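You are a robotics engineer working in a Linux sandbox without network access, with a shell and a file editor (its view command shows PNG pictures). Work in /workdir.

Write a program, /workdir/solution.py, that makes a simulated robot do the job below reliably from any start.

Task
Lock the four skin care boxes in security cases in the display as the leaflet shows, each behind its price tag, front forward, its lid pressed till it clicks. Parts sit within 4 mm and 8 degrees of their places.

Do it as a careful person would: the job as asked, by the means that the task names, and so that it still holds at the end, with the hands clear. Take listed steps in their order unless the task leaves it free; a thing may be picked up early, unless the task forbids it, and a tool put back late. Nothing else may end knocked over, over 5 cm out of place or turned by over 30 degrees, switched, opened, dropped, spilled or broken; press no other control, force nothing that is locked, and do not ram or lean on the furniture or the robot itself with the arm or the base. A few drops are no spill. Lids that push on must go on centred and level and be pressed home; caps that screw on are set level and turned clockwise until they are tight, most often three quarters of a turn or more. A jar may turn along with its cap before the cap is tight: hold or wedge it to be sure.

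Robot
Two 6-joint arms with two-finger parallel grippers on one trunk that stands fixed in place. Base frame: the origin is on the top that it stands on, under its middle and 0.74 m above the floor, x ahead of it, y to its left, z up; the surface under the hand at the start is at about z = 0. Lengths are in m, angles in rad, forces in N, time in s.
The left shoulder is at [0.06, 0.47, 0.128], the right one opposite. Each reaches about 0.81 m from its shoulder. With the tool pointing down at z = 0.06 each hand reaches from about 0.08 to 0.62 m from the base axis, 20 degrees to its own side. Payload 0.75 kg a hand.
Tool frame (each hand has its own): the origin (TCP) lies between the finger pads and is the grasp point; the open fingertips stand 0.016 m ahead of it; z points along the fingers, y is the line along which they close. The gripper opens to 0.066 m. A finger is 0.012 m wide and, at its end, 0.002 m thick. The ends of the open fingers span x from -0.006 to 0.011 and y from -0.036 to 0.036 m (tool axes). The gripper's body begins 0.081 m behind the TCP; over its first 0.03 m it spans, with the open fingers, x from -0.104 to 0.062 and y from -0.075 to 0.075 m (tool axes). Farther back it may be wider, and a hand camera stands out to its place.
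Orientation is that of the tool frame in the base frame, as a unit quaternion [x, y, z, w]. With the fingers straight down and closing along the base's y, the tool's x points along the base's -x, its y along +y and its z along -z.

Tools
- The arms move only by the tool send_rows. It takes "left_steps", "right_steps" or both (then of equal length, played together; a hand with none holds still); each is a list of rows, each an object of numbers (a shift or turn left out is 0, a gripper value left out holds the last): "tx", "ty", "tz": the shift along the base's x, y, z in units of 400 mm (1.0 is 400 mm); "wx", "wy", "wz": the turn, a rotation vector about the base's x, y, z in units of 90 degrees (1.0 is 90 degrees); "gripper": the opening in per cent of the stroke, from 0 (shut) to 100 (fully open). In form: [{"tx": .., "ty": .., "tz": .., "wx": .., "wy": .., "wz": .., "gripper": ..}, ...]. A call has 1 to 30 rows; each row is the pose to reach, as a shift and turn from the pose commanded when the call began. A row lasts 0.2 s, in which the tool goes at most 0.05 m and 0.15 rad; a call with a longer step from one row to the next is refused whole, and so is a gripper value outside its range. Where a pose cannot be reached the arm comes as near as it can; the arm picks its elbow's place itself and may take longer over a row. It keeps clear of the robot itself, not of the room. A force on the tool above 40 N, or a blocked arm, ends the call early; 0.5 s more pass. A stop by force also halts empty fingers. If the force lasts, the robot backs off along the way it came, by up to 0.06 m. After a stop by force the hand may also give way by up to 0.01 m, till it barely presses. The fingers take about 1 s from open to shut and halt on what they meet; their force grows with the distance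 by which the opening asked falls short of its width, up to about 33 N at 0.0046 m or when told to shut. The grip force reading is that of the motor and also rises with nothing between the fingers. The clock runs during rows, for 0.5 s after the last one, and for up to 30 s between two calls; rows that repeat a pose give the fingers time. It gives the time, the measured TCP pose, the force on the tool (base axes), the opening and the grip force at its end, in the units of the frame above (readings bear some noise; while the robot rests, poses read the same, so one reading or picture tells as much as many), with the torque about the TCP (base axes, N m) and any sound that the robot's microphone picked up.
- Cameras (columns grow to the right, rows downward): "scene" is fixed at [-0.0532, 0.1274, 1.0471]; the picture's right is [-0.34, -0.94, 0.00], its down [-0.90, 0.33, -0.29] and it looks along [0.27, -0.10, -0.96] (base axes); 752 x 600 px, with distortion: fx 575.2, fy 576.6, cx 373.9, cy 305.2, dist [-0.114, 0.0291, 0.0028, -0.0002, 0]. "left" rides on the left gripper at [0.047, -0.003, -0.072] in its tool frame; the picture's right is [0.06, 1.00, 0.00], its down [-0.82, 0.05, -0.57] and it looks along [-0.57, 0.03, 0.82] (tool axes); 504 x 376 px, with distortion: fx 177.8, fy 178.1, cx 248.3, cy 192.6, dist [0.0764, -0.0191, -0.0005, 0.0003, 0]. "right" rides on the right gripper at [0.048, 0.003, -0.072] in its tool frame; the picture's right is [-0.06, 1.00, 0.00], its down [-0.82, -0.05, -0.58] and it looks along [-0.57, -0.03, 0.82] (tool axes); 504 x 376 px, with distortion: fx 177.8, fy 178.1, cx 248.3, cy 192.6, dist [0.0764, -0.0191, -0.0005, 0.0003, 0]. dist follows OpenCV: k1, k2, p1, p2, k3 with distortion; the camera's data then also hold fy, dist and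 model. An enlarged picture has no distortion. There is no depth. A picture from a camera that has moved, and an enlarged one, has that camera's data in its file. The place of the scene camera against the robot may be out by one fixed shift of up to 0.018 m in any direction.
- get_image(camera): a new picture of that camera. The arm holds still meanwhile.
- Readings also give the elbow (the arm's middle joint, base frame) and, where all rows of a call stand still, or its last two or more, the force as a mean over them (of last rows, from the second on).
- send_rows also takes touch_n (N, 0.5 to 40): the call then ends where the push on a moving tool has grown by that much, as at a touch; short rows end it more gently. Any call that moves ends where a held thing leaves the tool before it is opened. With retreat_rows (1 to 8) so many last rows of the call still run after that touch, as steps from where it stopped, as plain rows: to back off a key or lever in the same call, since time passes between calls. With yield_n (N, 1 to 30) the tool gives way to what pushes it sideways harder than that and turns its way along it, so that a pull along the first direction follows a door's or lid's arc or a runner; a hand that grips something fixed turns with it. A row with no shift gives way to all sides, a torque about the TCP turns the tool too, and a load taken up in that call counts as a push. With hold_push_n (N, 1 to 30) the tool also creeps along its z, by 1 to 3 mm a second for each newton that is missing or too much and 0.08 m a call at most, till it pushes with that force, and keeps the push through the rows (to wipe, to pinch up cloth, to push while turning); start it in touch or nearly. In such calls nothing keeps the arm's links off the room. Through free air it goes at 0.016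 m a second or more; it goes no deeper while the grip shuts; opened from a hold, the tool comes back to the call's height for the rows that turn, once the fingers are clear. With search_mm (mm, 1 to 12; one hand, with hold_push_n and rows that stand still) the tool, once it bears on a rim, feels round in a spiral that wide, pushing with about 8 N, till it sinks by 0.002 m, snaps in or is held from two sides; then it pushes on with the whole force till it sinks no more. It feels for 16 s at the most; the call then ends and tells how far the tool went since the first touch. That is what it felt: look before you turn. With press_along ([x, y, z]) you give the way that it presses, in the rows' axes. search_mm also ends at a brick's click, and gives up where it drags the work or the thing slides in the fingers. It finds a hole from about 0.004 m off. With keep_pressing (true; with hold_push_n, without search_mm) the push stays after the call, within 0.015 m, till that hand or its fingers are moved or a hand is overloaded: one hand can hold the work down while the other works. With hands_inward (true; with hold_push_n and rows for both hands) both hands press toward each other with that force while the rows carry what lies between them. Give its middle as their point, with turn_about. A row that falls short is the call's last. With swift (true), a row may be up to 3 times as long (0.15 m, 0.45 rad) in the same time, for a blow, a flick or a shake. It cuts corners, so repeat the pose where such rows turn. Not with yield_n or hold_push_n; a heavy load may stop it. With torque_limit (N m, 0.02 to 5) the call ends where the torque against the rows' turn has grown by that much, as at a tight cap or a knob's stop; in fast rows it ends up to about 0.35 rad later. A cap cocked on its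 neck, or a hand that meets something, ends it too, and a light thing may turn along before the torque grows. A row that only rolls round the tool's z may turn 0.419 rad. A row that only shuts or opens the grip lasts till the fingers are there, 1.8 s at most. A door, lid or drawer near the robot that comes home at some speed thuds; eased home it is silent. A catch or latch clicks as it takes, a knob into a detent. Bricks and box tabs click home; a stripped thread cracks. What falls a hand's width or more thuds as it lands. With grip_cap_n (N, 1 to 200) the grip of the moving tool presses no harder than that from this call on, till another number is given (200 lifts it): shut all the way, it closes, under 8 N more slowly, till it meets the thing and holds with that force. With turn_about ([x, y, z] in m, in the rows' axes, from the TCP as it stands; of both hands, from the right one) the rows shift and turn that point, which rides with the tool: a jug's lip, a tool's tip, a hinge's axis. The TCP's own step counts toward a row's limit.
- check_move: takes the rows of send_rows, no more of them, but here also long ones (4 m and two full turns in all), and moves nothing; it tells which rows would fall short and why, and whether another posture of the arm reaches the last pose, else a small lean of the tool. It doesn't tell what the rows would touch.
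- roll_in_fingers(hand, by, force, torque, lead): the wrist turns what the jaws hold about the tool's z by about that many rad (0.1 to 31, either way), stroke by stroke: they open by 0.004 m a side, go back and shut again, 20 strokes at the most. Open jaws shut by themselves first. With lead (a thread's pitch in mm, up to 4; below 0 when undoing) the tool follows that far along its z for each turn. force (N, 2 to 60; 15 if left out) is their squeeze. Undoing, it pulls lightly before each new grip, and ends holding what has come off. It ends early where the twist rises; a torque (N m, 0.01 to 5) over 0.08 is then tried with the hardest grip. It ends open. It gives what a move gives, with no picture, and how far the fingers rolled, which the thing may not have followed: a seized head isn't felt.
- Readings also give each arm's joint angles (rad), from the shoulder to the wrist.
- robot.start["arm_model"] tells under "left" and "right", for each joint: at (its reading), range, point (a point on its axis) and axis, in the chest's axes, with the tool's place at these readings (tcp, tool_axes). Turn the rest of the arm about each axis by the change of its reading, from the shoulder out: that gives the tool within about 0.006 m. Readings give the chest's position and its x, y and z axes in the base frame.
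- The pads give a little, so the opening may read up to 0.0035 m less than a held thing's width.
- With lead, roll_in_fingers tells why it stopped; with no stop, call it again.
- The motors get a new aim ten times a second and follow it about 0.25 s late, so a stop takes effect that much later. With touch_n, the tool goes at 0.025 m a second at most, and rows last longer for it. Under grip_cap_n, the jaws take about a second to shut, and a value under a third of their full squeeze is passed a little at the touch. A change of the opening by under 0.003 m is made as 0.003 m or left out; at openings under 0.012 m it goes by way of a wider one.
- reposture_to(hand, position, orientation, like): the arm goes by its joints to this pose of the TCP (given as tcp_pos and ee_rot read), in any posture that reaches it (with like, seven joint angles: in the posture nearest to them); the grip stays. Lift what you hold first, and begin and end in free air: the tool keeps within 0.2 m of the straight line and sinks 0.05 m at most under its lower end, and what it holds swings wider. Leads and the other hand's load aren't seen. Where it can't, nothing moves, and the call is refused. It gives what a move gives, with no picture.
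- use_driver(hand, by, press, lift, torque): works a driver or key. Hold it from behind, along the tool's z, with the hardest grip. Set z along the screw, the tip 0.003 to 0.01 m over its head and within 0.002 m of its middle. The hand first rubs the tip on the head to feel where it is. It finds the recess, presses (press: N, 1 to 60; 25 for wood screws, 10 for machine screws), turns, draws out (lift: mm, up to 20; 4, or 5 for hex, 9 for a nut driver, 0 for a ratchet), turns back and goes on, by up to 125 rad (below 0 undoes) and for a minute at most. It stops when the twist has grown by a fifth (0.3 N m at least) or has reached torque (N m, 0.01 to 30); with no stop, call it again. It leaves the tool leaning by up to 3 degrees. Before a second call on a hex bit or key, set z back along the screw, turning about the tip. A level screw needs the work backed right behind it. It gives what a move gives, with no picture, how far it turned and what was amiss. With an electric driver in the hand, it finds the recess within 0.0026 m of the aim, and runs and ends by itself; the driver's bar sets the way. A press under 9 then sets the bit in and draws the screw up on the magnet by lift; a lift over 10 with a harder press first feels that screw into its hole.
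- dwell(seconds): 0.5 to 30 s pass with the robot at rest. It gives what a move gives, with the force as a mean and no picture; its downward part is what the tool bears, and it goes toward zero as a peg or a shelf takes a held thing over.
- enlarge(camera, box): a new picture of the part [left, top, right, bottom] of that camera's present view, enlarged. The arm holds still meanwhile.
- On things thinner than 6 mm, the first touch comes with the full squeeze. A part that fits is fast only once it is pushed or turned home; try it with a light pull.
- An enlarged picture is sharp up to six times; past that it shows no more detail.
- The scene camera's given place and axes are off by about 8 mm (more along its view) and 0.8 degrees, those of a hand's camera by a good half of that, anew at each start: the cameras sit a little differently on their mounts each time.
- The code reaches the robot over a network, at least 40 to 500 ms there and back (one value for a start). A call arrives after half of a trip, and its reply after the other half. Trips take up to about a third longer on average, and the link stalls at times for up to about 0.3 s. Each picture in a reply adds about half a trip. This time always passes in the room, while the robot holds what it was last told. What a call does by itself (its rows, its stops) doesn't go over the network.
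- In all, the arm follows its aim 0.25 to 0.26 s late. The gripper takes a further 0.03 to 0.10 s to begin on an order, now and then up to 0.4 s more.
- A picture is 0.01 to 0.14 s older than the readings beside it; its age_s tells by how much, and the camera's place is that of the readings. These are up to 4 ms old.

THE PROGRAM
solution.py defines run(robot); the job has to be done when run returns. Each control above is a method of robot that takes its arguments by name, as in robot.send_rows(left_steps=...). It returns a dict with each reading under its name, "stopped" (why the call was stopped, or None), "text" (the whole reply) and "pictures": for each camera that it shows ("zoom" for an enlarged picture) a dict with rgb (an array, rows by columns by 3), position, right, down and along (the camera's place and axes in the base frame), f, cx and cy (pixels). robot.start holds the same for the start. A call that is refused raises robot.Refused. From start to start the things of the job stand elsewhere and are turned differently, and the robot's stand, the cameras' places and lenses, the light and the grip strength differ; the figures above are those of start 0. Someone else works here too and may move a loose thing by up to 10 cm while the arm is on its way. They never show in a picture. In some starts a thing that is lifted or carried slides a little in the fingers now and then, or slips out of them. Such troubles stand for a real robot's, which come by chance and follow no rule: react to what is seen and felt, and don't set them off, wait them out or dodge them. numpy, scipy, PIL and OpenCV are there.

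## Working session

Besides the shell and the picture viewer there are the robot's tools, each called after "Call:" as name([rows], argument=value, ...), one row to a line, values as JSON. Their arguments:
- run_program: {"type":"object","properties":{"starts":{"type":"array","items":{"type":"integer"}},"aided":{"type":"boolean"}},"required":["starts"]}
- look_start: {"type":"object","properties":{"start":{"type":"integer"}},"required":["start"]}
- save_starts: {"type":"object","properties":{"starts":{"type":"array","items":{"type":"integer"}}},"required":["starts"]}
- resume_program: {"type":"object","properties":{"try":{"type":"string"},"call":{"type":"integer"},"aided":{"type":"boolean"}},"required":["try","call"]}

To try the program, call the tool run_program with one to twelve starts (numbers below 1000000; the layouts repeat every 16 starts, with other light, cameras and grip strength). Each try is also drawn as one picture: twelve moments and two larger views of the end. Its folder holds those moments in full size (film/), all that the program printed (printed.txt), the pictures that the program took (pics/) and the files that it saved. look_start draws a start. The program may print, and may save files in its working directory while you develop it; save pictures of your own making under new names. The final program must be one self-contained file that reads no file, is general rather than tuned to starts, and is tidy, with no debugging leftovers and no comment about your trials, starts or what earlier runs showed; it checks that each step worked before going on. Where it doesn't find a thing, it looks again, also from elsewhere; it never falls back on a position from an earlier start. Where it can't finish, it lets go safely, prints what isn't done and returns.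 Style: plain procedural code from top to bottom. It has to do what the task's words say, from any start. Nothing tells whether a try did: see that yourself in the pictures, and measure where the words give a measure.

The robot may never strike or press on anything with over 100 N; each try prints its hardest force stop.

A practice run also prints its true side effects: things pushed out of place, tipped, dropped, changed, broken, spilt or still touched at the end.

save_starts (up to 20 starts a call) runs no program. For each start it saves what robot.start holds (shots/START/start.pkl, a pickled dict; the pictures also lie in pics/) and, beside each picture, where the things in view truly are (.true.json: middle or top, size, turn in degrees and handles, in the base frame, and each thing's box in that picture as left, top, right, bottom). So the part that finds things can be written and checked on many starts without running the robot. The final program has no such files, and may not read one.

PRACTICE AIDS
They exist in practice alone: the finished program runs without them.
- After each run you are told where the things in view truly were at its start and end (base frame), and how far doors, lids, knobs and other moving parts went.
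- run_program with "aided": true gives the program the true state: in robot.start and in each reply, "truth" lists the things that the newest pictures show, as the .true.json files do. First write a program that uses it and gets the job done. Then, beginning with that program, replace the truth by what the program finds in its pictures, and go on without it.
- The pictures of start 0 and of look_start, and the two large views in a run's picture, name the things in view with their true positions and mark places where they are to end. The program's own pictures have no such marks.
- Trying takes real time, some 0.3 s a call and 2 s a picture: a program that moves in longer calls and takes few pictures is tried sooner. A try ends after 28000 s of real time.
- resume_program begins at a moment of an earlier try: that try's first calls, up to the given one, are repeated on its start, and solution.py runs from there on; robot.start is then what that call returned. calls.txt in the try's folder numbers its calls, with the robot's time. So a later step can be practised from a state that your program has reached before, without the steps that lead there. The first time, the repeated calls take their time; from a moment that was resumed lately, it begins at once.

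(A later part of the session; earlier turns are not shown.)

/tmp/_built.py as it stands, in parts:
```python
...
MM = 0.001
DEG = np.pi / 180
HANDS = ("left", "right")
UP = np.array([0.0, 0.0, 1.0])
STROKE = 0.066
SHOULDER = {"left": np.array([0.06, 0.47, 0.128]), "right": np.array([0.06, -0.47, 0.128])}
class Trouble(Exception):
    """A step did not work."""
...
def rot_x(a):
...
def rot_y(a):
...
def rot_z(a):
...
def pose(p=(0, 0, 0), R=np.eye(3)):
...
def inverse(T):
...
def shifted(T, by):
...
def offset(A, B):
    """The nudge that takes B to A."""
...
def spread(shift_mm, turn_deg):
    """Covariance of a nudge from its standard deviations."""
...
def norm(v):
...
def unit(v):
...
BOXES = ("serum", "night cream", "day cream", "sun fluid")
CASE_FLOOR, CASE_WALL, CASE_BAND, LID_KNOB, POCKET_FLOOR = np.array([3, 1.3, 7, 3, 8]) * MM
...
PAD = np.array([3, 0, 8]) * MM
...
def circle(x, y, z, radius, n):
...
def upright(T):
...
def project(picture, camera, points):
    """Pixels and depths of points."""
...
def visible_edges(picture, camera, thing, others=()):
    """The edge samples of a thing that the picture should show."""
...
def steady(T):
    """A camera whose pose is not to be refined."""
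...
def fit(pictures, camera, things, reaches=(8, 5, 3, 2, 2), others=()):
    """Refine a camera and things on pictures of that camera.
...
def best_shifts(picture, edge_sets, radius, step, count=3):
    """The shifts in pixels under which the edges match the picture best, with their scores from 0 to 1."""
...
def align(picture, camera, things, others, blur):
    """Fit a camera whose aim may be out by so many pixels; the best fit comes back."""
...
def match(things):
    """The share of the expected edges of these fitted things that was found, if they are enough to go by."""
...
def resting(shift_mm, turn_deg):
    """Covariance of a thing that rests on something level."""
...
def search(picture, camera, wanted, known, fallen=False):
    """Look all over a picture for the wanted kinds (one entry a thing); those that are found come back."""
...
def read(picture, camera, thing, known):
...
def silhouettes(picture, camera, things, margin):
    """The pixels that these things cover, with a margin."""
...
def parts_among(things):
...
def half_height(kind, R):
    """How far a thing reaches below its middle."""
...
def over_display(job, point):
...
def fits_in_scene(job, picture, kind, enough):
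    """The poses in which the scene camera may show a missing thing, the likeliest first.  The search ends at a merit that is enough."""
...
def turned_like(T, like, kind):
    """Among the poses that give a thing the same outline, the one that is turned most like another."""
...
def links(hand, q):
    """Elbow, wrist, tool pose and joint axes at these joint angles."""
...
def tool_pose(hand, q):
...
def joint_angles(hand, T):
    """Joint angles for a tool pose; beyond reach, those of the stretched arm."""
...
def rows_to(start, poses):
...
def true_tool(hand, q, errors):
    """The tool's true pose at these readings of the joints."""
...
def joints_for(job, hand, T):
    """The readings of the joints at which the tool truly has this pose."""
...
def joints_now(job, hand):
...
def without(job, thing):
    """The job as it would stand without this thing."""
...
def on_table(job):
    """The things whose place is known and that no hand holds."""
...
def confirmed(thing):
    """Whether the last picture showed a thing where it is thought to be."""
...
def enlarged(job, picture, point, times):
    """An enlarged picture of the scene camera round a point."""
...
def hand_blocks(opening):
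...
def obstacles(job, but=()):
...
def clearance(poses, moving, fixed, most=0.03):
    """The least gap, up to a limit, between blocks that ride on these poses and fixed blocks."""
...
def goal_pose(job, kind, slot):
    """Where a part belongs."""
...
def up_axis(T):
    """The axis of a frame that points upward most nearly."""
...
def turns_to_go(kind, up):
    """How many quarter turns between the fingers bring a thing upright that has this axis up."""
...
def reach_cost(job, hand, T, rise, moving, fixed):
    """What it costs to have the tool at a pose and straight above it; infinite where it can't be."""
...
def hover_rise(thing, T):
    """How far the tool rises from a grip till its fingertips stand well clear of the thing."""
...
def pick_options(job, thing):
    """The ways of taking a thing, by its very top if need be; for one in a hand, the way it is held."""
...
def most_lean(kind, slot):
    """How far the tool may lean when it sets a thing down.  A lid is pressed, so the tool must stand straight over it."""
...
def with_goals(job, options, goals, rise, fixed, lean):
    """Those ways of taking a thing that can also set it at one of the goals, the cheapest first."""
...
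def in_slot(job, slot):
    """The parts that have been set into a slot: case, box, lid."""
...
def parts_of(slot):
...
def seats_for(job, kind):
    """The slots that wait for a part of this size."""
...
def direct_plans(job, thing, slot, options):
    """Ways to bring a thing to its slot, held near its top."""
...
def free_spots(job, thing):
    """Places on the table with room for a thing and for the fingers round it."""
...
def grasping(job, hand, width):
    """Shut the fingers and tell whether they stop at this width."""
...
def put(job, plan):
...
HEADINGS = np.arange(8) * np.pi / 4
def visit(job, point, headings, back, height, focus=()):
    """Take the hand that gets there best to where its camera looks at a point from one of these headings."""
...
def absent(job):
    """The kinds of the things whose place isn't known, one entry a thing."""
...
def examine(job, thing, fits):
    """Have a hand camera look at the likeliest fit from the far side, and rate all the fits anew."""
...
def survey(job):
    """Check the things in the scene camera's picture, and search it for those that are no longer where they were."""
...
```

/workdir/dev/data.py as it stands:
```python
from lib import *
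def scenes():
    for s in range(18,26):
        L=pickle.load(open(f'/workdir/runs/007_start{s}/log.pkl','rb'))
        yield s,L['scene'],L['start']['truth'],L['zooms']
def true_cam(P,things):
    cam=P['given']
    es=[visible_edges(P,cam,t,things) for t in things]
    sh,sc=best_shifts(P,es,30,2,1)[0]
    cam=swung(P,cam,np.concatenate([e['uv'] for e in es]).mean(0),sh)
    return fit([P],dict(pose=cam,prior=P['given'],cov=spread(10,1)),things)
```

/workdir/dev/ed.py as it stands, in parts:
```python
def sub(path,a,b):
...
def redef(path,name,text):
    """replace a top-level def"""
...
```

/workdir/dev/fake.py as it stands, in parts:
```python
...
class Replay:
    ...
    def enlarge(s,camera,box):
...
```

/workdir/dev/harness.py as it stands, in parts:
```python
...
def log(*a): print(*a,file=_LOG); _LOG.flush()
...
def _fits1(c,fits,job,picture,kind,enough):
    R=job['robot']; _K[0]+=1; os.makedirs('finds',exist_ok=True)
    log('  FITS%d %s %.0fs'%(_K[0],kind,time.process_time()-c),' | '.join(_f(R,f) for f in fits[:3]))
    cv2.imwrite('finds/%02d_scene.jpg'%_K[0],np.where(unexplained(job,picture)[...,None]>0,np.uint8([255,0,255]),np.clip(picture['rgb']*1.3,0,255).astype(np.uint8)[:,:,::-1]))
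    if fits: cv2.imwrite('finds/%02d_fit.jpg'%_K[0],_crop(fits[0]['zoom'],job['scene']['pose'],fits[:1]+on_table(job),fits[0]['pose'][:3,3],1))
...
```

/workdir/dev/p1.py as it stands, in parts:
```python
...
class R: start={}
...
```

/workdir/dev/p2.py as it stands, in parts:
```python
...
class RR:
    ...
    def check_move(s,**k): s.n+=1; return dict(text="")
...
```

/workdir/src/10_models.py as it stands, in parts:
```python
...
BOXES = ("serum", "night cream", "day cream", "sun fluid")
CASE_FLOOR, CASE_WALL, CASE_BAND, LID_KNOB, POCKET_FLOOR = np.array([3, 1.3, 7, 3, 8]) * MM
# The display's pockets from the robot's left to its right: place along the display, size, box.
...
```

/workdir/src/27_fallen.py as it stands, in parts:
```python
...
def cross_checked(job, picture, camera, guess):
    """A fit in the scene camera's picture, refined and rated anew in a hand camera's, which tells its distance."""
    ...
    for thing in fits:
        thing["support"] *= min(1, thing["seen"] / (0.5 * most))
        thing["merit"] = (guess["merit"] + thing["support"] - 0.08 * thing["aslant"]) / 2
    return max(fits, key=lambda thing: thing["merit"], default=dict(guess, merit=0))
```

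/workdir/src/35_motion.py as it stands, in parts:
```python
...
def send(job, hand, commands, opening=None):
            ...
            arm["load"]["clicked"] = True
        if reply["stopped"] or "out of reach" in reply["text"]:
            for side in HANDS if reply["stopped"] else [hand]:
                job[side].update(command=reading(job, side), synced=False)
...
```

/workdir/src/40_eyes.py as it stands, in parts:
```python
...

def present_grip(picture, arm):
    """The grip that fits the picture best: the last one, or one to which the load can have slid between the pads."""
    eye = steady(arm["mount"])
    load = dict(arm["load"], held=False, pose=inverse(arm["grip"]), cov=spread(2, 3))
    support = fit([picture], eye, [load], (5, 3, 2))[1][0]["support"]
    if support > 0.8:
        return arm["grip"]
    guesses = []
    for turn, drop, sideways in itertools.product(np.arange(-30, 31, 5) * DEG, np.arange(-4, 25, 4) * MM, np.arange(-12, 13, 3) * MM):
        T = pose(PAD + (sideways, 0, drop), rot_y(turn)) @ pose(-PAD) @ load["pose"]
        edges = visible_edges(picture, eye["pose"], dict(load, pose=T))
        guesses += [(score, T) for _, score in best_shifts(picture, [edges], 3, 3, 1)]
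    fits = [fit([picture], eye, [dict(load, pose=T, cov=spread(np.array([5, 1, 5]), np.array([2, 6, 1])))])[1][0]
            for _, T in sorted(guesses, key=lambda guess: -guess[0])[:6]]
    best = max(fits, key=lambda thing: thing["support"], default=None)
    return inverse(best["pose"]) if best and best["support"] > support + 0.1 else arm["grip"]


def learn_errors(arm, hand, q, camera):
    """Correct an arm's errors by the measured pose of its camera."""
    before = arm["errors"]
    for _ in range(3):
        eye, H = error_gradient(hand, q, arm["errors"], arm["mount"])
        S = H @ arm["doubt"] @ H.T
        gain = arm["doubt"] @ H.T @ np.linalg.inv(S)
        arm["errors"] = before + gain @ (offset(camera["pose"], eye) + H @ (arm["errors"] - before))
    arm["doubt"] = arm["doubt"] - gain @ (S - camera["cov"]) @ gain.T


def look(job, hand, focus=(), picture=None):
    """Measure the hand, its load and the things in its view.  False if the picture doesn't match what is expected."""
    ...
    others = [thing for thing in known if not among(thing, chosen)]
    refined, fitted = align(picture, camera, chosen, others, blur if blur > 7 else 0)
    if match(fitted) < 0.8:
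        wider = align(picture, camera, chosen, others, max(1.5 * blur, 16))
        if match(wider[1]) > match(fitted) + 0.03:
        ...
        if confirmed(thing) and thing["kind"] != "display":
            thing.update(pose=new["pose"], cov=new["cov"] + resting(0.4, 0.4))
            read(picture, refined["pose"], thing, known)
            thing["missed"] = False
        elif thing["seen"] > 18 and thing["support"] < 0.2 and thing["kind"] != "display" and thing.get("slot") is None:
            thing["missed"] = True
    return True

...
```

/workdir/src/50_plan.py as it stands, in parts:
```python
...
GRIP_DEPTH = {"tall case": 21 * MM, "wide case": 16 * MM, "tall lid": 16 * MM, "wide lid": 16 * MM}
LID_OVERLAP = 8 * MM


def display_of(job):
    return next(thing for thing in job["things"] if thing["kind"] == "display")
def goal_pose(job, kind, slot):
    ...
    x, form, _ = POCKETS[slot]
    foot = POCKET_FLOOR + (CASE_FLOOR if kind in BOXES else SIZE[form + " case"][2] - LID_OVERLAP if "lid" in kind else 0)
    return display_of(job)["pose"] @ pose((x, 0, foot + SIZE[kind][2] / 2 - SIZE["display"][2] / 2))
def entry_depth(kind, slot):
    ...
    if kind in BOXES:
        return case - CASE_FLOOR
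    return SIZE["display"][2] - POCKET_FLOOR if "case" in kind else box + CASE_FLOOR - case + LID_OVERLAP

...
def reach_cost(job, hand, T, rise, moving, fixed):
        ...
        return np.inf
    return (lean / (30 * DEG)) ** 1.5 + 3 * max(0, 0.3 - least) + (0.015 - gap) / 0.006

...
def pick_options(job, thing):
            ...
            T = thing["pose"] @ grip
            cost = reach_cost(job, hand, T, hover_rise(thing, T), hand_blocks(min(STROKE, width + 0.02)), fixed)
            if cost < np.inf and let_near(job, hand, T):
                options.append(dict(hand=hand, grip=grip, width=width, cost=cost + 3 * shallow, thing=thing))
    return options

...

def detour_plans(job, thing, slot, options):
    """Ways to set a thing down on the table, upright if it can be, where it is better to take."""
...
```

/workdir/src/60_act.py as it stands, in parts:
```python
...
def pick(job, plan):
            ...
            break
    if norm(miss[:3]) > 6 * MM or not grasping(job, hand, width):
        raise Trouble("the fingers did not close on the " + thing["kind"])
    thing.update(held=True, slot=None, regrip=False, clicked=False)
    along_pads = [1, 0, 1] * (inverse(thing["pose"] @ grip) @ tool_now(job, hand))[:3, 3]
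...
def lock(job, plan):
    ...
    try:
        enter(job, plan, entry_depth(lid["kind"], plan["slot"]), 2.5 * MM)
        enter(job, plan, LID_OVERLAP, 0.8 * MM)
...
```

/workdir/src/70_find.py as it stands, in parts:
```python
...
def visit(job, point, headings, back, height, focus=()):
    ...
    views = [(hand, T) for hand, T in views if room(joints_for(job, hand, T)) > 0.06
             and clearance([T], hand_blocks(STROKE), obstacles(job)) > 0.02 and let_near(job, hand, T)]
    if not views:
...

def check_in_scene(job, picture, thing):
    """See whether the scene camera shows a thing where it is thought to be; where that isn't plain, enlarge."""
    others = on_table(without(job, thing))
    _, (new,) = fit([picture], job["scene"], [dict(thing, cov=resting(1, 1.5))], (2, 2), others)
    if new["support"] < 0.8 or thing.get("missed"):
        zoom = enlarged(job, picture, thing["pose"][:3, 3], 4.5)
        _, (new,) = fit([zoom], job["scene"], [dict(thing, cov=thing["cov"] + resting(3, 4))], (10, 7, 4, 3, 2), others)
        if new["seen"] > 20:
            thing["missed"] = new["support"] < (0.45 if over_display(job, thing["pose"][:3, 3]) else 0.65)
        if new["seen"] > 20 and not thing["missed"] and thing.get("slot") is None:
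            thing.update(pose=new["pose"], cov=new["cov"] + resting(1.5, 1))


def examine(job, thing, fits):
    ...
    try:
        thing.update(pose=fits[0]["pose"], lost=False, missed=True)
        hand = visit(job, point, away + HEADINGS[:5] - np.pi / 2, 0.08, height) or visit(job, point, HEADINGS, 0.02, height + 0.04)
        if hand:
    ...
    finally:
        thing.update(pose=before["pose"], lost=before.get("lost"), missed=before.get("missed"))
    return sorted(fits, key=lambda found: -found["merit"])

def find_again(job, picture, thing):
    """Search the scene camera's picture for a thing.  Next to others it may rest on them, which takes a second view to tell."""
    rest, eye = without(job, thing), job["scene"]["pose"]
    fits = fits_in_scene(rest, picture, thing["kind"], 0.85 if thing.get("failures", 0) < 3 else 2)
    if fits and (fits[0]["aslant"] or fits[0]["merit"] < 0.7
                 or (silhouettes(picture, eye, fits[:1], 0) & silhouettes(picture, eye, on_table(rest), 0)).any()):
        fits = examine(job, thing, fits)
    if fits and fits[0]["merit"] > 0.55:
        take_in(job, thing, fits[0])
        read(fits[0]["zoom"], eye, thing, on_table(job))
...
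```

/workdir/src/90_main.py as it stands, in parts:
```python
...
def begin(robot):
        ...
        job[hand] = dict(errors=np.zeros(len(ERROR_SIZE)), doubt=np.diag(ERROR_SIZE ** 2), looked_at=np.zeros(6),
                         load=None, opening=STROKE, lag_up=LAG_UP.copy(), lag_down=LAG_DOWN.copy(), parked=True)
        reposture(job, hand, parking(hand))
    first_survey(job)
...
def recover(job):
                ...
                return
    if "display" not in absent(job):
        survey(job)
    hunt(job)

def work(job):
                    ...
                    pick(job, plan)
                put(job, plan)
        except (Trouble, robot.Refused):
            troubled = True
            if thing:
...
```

```bash
cd /workdir && python - <<'E'
import sys; sys.path.insert(0,'dev')
from ed import *
# --- models
sub('10_models','CASE_FLOOR, CASE_WALL, CASE_BAND, LID_KNOB, POCKET_FLOOR = np.array([3, 1.3, 7, 3, 8]) * MM',
 'CASE_FLOOR, CASE_WALL, CASE_BAND, LID_KNOB, POCKET_FLOOR, BOX_FOOT = np.array([3, 1.3, 7, 3, 8, 4]) * MM')
sub('50_plan','(CASE_FLOOR if kind in BOXES else','(BOX_FOOT if kind in BOXES else')
sub('50_plan','return case - CASE_FLOOR','return case - BOX_FOOT')
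sub('50_plan','box + CASE_FLOOR - case','box + BOX_FOOT - case')
# --- eyes
redef('40_eyes','present_grip','''
def present_grip(picture, arm):
    """The grip that fits the picture best: the last one, or one to which the load can have slid between the pads."""
    eye = steady(arm["mount"])
    load = dict(arm["load"], held=False, pose=inverse(arm["grip"]), cov=spread(2, 3))
    last = fit([picture], eye, [load], (5, 3, 2))[1][0]
    if last["support"] > 0.8:
        return arm["grip"]
    guesses = []
    for turn, drop, sideways in itertools.product(np.arange(-30, 31, 5) * DEG, np.arange(-4, 25, 4) * MM, np.arange(-12, 13, 3) * MM):
        T = pose(PAD + (sideways, 0, drop), rot_y(turn)) @ pose(-PAD) @ load["pose"]
        edges = visible_edges(picture, eye["pose"], dict(load, pose=T))
        guesses += [(score - 0.3 * abs(turn), T) for _, score in best_shifts(picture, [edges], 3, 3, 1)]
    best, most = arm["grip"], last["support"] + 0.1
    for _, T in sorted(guesses, key=lambda guess: -guess[0])[:6]:
        new = fit([picture], eye, [dict(load, pose=T, cov=spread(np.array([5, 1, 5]), np.array([2, 6, 1])))])[1][0]
        merit = new["support"] * min(1, new["seen"] / max(last["seen"], 1)) ** 0.5 - 0.4 * norm(offset(new["pose"], load["pose"])[3:])
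        if merit > most:
            best, most = inverse(new["pose"]), merit
    return best


def anchored(job, thing):
    """A part has little play in its slot, so each picture reckons it from its place anew."""
    kind = thing["kind"]
    if thing.get("slot") is None:
        return thing
    return dict(thing, prior=turned_like(goal_pose(job, kind, thing["slot"]), thing["pose"], kind),
                cov=resting(1.3, 1.5) if kind in BOXES else resting(0.8, 1))
''')
sub('40_eyes','''    refined, fitted = align(picture, camera, chosen, others, blur if blur > 7 else 0)
    if match(fitted) < 0.8:
        wider = align(picture, camera, chosen, others, max(1.5 * blur, 16))''','''    start = [anchored(job, thing) for thing in chosen]
    refined, fitted = align(picture, camera, start, others, blur if blur > 7 else 0)
    if match(fitted) < 0.8:
        wider = align(picture, camera, start, others, max(1.5 * blur, 16))''')
sub('40_eyes','''            thing.update(pose=new["pose"], cov=new["cov"] + resting(0.4, 0.4))
            read(picture, refined["pose"], thing, known)
            thing["missed"] = False
''','''            if thing.get("slot") is None or thing["seen"] > 12 and thing["support"] > 0.75:
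                thing.update(pose=new["pose"], cov=new["cov"] + resting(0.4, 0.4))
            read(picture, refined["pose"], thing, known)
            thing["missed"] = False
''')
# --- fallen
redef('27_fallen','unexplained','''
def robot_cover(job, picture):
    """The pixels of a scene picture that the arms or the post may cover."""
    covered, chains = np.zeros_like(picture["free"]), [(np.array([np.zeros(3), 0.4 * UP, 0.8 * UP]), 0.025)]
    for hand in HANDS:
        elbow, wrist, T, _ = links(hand, joints_now(job, hand))
        chains.append((np.array([SHOULDER[hand], elbow, wrist, T[:3, 3]]), 0.06))
    for chain, radius in chains:
        for uv, depth in zip(*project(picture, job["scene"]["pose"], np.linspace(chain[:-1], chain[1:], 12).reshape(-1, 3))):
            if depth > 0.1:
                cv2.circle(covered, np.rint(uv).astype(int).tolist(), int(radius * picture["f"] / depth), 1, -1)
    return covered


def unexplained(job, picture):
    """The pixels of a scene picture that differ from the bare table and that neither a known thing nor the robot covers."""
    now, bare = [cv2.GaussianBlur(rgb, (0, 0), 1) + 15 for rgb in (picture["rgb"], job["bare"])]
    ratio = np.log(now / bare)
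    ratio -= np.median(ratio, axis=(0, 1))
    light = ratio.mean(axis=-1)
    changed = ((light < -0.45) | (light > 0.25) | (norm(ratio - light[..., None]) > 0.08)).astype(np.uint8)
    covered = silhouettes(picture, job["scene"]["pose"], parts_among(on_table(job)), 3 * MM) | robot_cover(job, picture)
    return cv2.morphologyEx(changed & picture["free"] & (1 - covered), cv2.MORPH_OPEN, np.ones((2, 2), np.uint8))
''')
sub('27_fallen','thing["support"] - 0.08 * thing["aslant"]','thing["support"] - 0.12 * thing["aslant"]')
# --- motion
sub('35_motion','''        if reply["stopped"] or "out of reach" in reply["text"]:
''','''        if "out of reach" in reply["text"]:
            arm["failed"].append(true_tool(hand, joint_angles(hand, batch[-1]), arm["errors"]))
        if reply["stopped"] or "out of reach" in reply["text"]:
''')
sub('90_main','parked=True)\n        reposture','parked=True, failed=[])\n        reposture')
# --- plan
sub('50_plan','''    return (lean / (30 * DEG)) ** 1.5 + 3 * max(0, 0.3 - least) + (0.015 - gap) / 0.006''',
'''    tried = sum(norm(d[:2]) < 0.02 and norm(d[3:]) < 13 * DEG for d in (offset(T, other) for other in job[hand]["failed"]))
    return (lean / (30 * DEG)) ** 1.5 + 3 * max(0, 0.3 - least) + (0.015 - gap) / 0.006 + 3 * tried''')
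redef('50_plan','let_near','''
def let_near(job, hand, T, margin):
    """Whether the robot lets a hand come down to a pose, with this margin; close to the arm's foot it has a say of its own."""
    foot = SHOULDER[hand] * [1, 1, 0]
    if clearance([T], hand_blocks(STROKE), [(pose(foot), (0.18, 0.17, 0.2))]) > 0.025:
        return True
    nearer = shifted(T, unit(foot - T[:3, 3] * [1, 1, 0]) * margin)
    path = list(np.linspace(joints_now(job, hand), joints_for(job, hand, shifted(T, UP * 0.2)), 8)[1:])
    path += [joints_for(job, hand, shifted(nearer, UP * height)) for height in (0.06, 0.04, 0.02, 0)]
    rows = rows_to(job[hand]["command"], [tool_pose(hand, q) for q in path])
    return "body" not in job["robot"].check_move(**{hand + "_steps": rows})["text"]
''')
sub('50_plan','''            cost = reach_cost(job, hand, T, hover_rise(thing, T), hand_blocks(min(STROKE, width + 0.02)), fixed)
            if cost < np.inf and let_near(job, hand, T):
                options.append(dict(hand=hand, grip=grip, width=width, cost=cost + 3 * shallow, thing=thing))
''','''            cost = reach_cost(job, hand, T, hover_rise(thing, T), hand_blocks(min(STROKE, width + 0.02)) + hand_blocks(width)[2:4], fixed)
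            if cost < np.inf and not let_near(job, hand, T, 10 * MM):
                cost += 2.5 if let_near(job, hand, T, MM) else np.inf
            if cost < np.inf:
                options.append(dict(hand=hand, grip=grip, width=width, cost=cost + 3 * shallow, thing=thing))
''')
sub('70_find','and let_near(job, hand, T)]','and let_near(job, hand, T, 10 * MM)]')
sub('50_plan','''LID_OVERLAP = 8 * MM
''','''LID_OVERLAP = 8 * MM
# The turns that lay a thing on each of its six sides.
SIDES = (np.eye(3), rot_x(np.pi / 2), rot_x(-np.pi / 2), rot_y(np.pi / 2), rot_y(-np.pi / 2), rot_x(np.pi))
''')
redef('50_plan','detour_plans','''
def onward_cost(job, kind, T, slot):
    """What the next move costs for a thing at this pose: to its slot, or a quarter turn nearer to upright."""
    thing = dict(kind=kind, pose=T, read=True)
    options = pick_options(job, thing)
    if upright(T):
        return min([plan["cost"] for plan in direct_plans(job, thing, slot, options)] + [np.inf])
    better = [R for R in SIDES if turns_to_go(kind, up_axis(R)) < turns_to_go(kind, up_axis(T))]
    return min([option["cost"] for option in options for R in better if -R[2] @ option["grip"][:3, 2] > np.cos(50 * DEG)] + [np.inf])


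def detour_plans(job, thing, slot, options):
    """Ways to set a thing down on the table, as near to upright as can be, where it is better to take."""
    if not options:
        return []
    kind, (spots, free) = thing["kind"], free_spots(job, thing)
    near = SHOULDER[min(HANDS, key=lambda hand: norm(SHOULDER[hand] - goal_pose(job, kind, slot)[:3, 3]))]
    able = SHOULDER[min(options, key=lambda option: option["cost"])["hand"]]
    plans, fixed = [], obstacles(job, [thing])
    for turns in range(3):
        stretch = sum(np.maximum(0, np.abs(norm(spots - shoulder) - 0.38) - 0.1) for shoulder in ([able] if turns else [near, able]))
        chosen, sides = [], [R for R in SIDES if turns_to_go(kind, up_axis(R)) == turns]
        for spot in spots[np.argsort(stretch - 0.7 * free + 0.1 * norm(spots - thing["pose"][:3, 3]))]:
            if len(chosen) < 7 and all(norm(spot - other) > 0.05 for other in chosen):
                chosen.append(spot)
        for spot, turn in itertools.product(chosen if not plans else [], np.arange(0, 360, 45) * DEG):
            goals = [pose(spot + UP * half_height(kind, R), rot_z(turn) @ R) for R in sides]
            plans += with_goals(job, options, goals, 0.02, fixed, most_lean(kind, None))[:1]
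    rated_plans = []
    for plan in sorted(plans, key=lambda plan: plan["cost"]):
        if sum(plan["helps"] for plan in rated_plans) < 12:
            onward = onward_cost(without(job, thing), kind, plan["goal"], slot)
            rated_plans.append(dict(plan, slot=None, cost=plan["cost"] + 2 + min(onward, 12), helps=onward < np.inf))
    return rated_plans
''')
# --- act
sub('60_act','''        thing["missed"] = True
        raise Trouble("the %s is not seen where it was" % thing["kind"])''','''        lose(job, thing)
        raise Trouble("the %s is not seen where it was" % thing["kind"])''')
sub('60_act','''not grasping(job, hand, width):
        raise''','''not grasping(job, hand, width):
        arm["failed"].append(thing["pose"] @ grip)
        raise''')
sub('60_act','plan["slot"]), 2.5 * MM)','plan["slot"]), 1.2 * MM)')
# --- find
redef('70_find','take_in','''
def lose(job, thing):
    """A thing is not where it was thought to be.  What was under it in its slot has to be looked at again."""
    slot = thing.get("slot")
    thing.update(lost=True, missed=False, slot=None, tumbled=thing.get("tumbled") or slot is not None)
    for other in in_slot(job, slot)[-1:]:
        other["missed"] = True


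def take_in(job, thing, found):
    """Enter where a thing was found.  One that has fallen truly into its place may stay there."""
    lose(job, thing)
    before, kind, T = dict(thing), thing["kind"], found["pose"]
    tumbled = not upright(T) or "case" not in kind and (before["tumbled"] or "lid" in kind)
    thing.update(pose=T, cov=found["cov"] + resting(1, 1), lost=False, read=False, tumbled=tumbled)
    for slot in seats_for(job, kind) if "pose" in before else ():
        goal = goal_pose(job, kind, slot)
        d = offset(turned_like(T, goal, kind), goal)
        if "case" in kind:
            seated = norm(d[:2]) < 2.5 * MM and abs(d[2]) < 4 * MM and norm(d[3:]) < 3 * DEG
        elif kind in BOXES:
            seated = kind in parts_of(slot) and before.get("read") and norm(offset(before["pose"], goal)[3:]) < 25 * DEG
        else:
            seated = before.get("clicked")
        if seated and norm(d[:2]) < 4 * MM and abs(d[2]) < 7 * MM and norm(d[3:]) < 7 * DEG:
            thing.update(pose=goal, slot=slot, read=True, tumbled=False)
''')
redef('70_find','check_in_scene','''
def check_in_scene(job, picture, thing):
    """See whether the scene camera shows a thing where it is thought to be; where that isn't plain, enlarge."""
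    others, outline = on_table(without(job, thing)), silhouettes(picture, job["scene"]["pose"], [thing], 0)
    _, (new,) = fit([picture], job["scene"], [dict(thing, cov=resting(1, 1.5))], (2, 2), others)
    if (new["support"] < 0.8 or thing.get("missed")) and (outline & robot_cover(job, picture)).sum() < 0.3 * outline.sum():
        zoom = enlarged(job, picture, thing["pose"][:3, 3], 4.5)
        _, (new,) = fit([zoom], job["scene"], [dict(thing, cov=thing["cov"] + resting(3, 4))], (10, 7, 4, 3, 2), others)
        if new["seen"] > 20:
            thing["missed"] = new["support"] < (0.45 if over_display(job, thing["pose"][:3, 3]) else 0.65)
        if new["seen"] > 20 and not thing["missed"] and thing.get("slot") is None:
            thing.update(pose=new["pose"], cov=new["cov"] + resting(1.5, 1))
''')
sub('70_find','''        thing.update(pose=fits[0]["pose"], lost=False, missed=True)
''','''        thing.update(pose=fits[0]["pose"], lost=False, missed=True, slot=None)
''')
sub('70_find','''lost=before.get("lost"), missed=before.get("missed"))''','''lost=before.get("lost"), missed=before.get("missed"), slot=before.get("slot"))''')
redef('70_find','find_again','''
def find_again(job, picture, thing):
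    """Search the scene camera's picture for a thing, and make sure of it from a second side."""
    fits = fits_in_scene(without(job, thing), picture, thing["kind"], 0.8 if thing.get("failures", 0) < 3 else 2)
    fits = examine(job, thing, fits) if fits else []
    if fits and fits[0]["merit"] > 0.55:
        take_in(job, thing, fits[0])
        read(fits[0]["zoom"], job["scene"]["pose"], thing, on_table(job))
''')
redef('70_find','hunt','''
def check_by_hand(job):
    """Have a hand camera look at the things that are in doubt.  True if they are all there."""
    doubted = [thing for thing in on_table(job) if thing.get("missed")]
    for thing in doubted:
        hand = visit(job, thing["pose"][:3, 3], HEADINGS, 0.02, 0.19, [thing])
        thing["missed"] = False
        if not (hand and confirmed(thing)) if thing.get("slot") is None else hand and thing["seen"] > 15 and thing["support"] < 0.35:
            lose(job, thing)
    return not any(thing.get("lost") for thing in doubted)


def hunt(job):
    """Search with the hand cameras for what the scene camera doesn't show, first where it was last."""
    places = [thing["pose"][:3, 3] for thing in job["things"] if thing.get("lost")]
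    places += [np.array([x, y * side, 0]) for x, y in ((0.14, 0.15), (0.32, 0.1), (0.26, 0.34), (0.42, 0.28), (0.25, 0.5)) for side in (1, -1)]
    for point in places:
        hand = visit(job, point, HEADINGS, 0.02, 0.19) if absent(job) else None
        fallen = any(thing.get("lost") and thing.get("tumbled") for thing in job["things"])
        for found in search(job[hand]["picture"], job[hand]["eye"], absent(job), on_table(job), fallen) if hand else ():
            lost = [thing for thing in job["things"] if thing.get("lost") and thing["kind"] == found["kind"]]
            if found["merit"] > 0.65:
                thing = lost[0] if lost else dict(kind=found["kind"])
                job["things"] += [] if lost else [thing]
                take_in(job, thing, found)
''')
sub('90_main','''    if "display" not in absent(job):
        survey(job)
    hunt(job)''','''    for _ in range(3 * ("display" not in absent(job))):
        survey(job)
        if check_by_hand(job):
            break
    hunt(job)''')
sub('90_main','''                put(job, plan)
''','''                put(job, plan)
                thing["failures"] = thing.get("failures", 0) + (not plan.get("helps", True))
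''')
E
cat dev/p2.py; cat dev/fake.py | head -40
```

```text
import sys; sys.path.insert(0,'/workdir/dev')
from p1 import *
class RR:
    n=0
    def check_move(s,**k): s.n+=1; return dict(text="")
for s in map(int,sys.argv[1:]) if sys.argv[1:] else range(16):
    job=layout(s); t0=time.time(); out=[]; job['robot']=RR()
    for h in HANDS: job[h].update(parked=True,command=parking(h)); job['reply'][h+'_tcp_pos']=parking(h)[:3,3]; job['reply'][h+'_ee_rot']=Rotation.from_matrix(parking(h)[:3,:3]).as_quat()
    for k in range(18):
        pairs=next_pairs(job)
        if not pairs: break
        try: p=plan_move(job,pairs)
        except Trouble as e: out.append('NONE(%s)'%e); t,sl=pairs[0]; t.update(pose=goal_pose(job,t['kind'],sl),slot=sl); continue
        t=p['thing']; h=p['hand']; t.update(pose=p['goal'],slot=p['slot']); job[h]['parked']=False; job[other_hand(h)]['parked']=True
        out.append('%s%s%+03.0f/%.1f'%('' if p['slot'] is None else p['slot'],h[0],np.degrees(np.arcsin(p['grip'][2,0])),p['cost'])+('>(%.2f,%.2f)'%tuple(p['goal'][:2,3]) if p['slot'] is None else ''))
    print('%2d'%s,' '.join(out).replace('+00','').replace('-00',''),'%.0fs'%(time.time()-t0),job["robot"].n,flush=True)
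from lib import *
class Replay:
    def __init__(s,L): s.L=L; s.start=L['start']; s.n=0
    def get_image(s,camera): return dict(pictures=dict(scene=s.L['scene']))
    def enlarge(s,camera,box):
        P=prepare(s.L['scene']); c=(np.array(box[:2])+box[2:])/2; s.n+=1
        z=min(s.L['zooms'],key=lambda z:norm(project(P,P['given'],np.array(z['position'])+np.array(z['along'])+np.array(z['right'])*(376-z['cx'])/z['f']+np.array(z['down'])*(300-z['cy'])/z['f'])[0]-c))
        return dict(pictures=dict(zoom=z))
def new_job(robot):
    job=dict(robot=robot,reply=robot.start)
    for h in HANDS: job[h]=dict(errors=np.zeros(26),doubt=np.diag(ERROR_SIZE**2),looked_at=np.zeros(6),load=None)
    return job
```

```bash
cd /workdir && python - <<'E'
import sys; sys.path.insert(0,'dev')
from ed import *
sub('70_find','''            thing.update(pose=goal, slot=slot, read=True, tumbled=False)
''','''            thing.update(pose=goal, slot=slot, read=True, tumbled=False)
            in_slot(job, slot)[-2:][0]["missed"] = False
''')
E
cat dev/p1.py | head -24; cat dev/p3.py
```

```text
import sys; sys.path.insert(0,'/workdir/dev')
from fake import *
class R: start={}
DISP={0:(.215,.01),1:(.215,.01),10:(.215,.01)}
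def layout(s):
    d=json.load(open(f'/workdir/shots/{s}/pics/000_scene.true.json'))['things']
    job=new_job(R); job['things']=true_things(d)
    try: f=pickle.load(open(f'/tmp/big{s}.pkl','rb'))
    except Exception:
        P=prepare(pickle.load(open(f'/workdir/shots/{s}/start.pkl','rb'))['pictures']['scene']); c,_=true_cam(P,job['things'])
        f=search(P,c,['leaflet','display'],[]); pickle.dump(f,open(f'/tmp/big{s}.pkl','wb'))
    job['things']+=f
    for h in HANDS: job[h]['doubt']*=0.01
    return job
from data import true_cam
if __name__=='__main__':
  for s in range(16):
    job=layout(s); t0=time.time(); out=[]
    for stage in('case','box','lid'):
        for slot in ((1,0,2,3) if stage=='case' else (1,2,0,3)):
            kind=POCKETS[slot][2] if stage=='box' else POCKETS[slot][1]+' '+stage
            pl=[dict(p,thing=t) for t in job['things'] if t['kind']==kind and 'slot' not in t for p in direct_plans(job,t,slot)[:1]]
            c=[t for t in job['things'] if t['kind']==kind and 'slot' not in t]
            if not c: out.append('missing'); continue
import sys; sys.path.insert(0,'/workdir/dev')
from p1 import *
ims=[]
for s in (11,7,10):
    job=layout(s)
    im=np.full((420,520,3),255,np.uint8)
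    for t in job['things']:
        c=place(t['pose'],rectangle(0,0,0,*SIZE[t['kind']][:2]/2)) if t['kind']!='leaflet' else place(t['pose'],rectangle(0,0,0,*SIZE[t['kind']][:2]/2))
        uv=np.c_[260-c[:,1]*500,400-c[:,0]*500].astype(np.int32); cv2.polylines(im,[uv],True,(0,0,0)); cv2.putText(im,''.join(w[0] for w in t['kind'].split()),tuple(map(int,uv.mean(0)+[-8,4])),0,0.4,(0,0,255))
    ims.append(im)
    for t in job['things']:
        if t['kind']=='wide case':
            print(s,t['pose'][:3,3],len(pick_options(job,t)))
            for o in job['things']:
                if o is not t:
                    g=max(clearance([shifted(t['pose']@G,UP*h) for h in np.linspace(0,0.055,4)],hand_blocks(STROKE),bounds([o])) for G,w in grips(t))
                    if g<0.012: print('    ',o['kind'],'%.1f'%(g/MM),o['pose'][:3,3])
grid(ims,3,'/tmp/a.png')
```

```bash
cd /workdir; ls; wc -l src/*.py; cat build.sh; ls dev; cat dev/fake.py
```

```text
__pycache__
build.sh
dev
pics
runs
shots
solution.py
src
start0
view
    83 src/00_head.py
   138 src/10_models.py
   242 src/20_vision.py
   214 src/25_search.py
   162 src/27_fallen.py
    52 src/30_arm.py
    88 src/35_motion.py
   224 src/40_eyes.py
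   322 src/50_plan.py
   221 src/60_act.py
   147 src/70_find.py
   117 src/90_main.py
  2010 total
#!/bin/sh
cd /workdir
if [ "$1" = final ]; then cat src/*.py > solution.py; else cat src/*.py $2 dev/harness.py > solution.py; fi
python -m py_compile solution.py && wc -l solution.py
__pycache__
cat.py
d0.py
d1.py
d2.py
d3.py
d4.py
d5.py
data.py
e1.py
ed.py
f1.py
f2.py
f3.py
f4.py
fake.py
g1.py
g2.py
h1.py
h2.py
h3.py
harness.py
k1.py
k2.py
k3.py
k4.py
k5.py
k6.py
kin.py
l1.py
l2.py
lg.sh
lib.py
m1.py
m2.py
mont.py
p1.py
p2.py
p3.py
rig.py
s1.py
s10.py
s11.py
s2.py
s3.py
s4.py
s5.py
s6.py
s7.py
s8.py
s9.py
t1.py
tr.py
x_body.py
x_drop.py
x_inj.py
x_stiff.py
from lib import *
class Replay:
    def __init__(s,L): s.L=L; s.start=L['start']; s.n=0
    def get_image(s,camera): return dict(pictures=dict(scene=s.L['scene']))
    def enlarge(s,camera,box):
        P=prepare(s.L['scene']); c=(np.array(box[:2])+box[2:])/2; s.n+=1
        z=min(s.L['zooms'],key=lambda z:norm(project(P,P['given'],np.array(z['position'])+np.array(z['along'])+np.array(z['right'])*(376-z['cx'])/z['f']+np.array(z['down'])*(300-z['cy'])/z['f'])[0]-c))
        return dict(pictures=dict(zoom=z))
def new_job(robot):
    job=dict(robot=robot,reply=robot.start)
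    for h in HANDS: job[h]=dict(errors=np.zeros(26),doubt=np.diag(ERROR_SIZE**2),looked_at=np.zeros(6),load=None)
    return job
```

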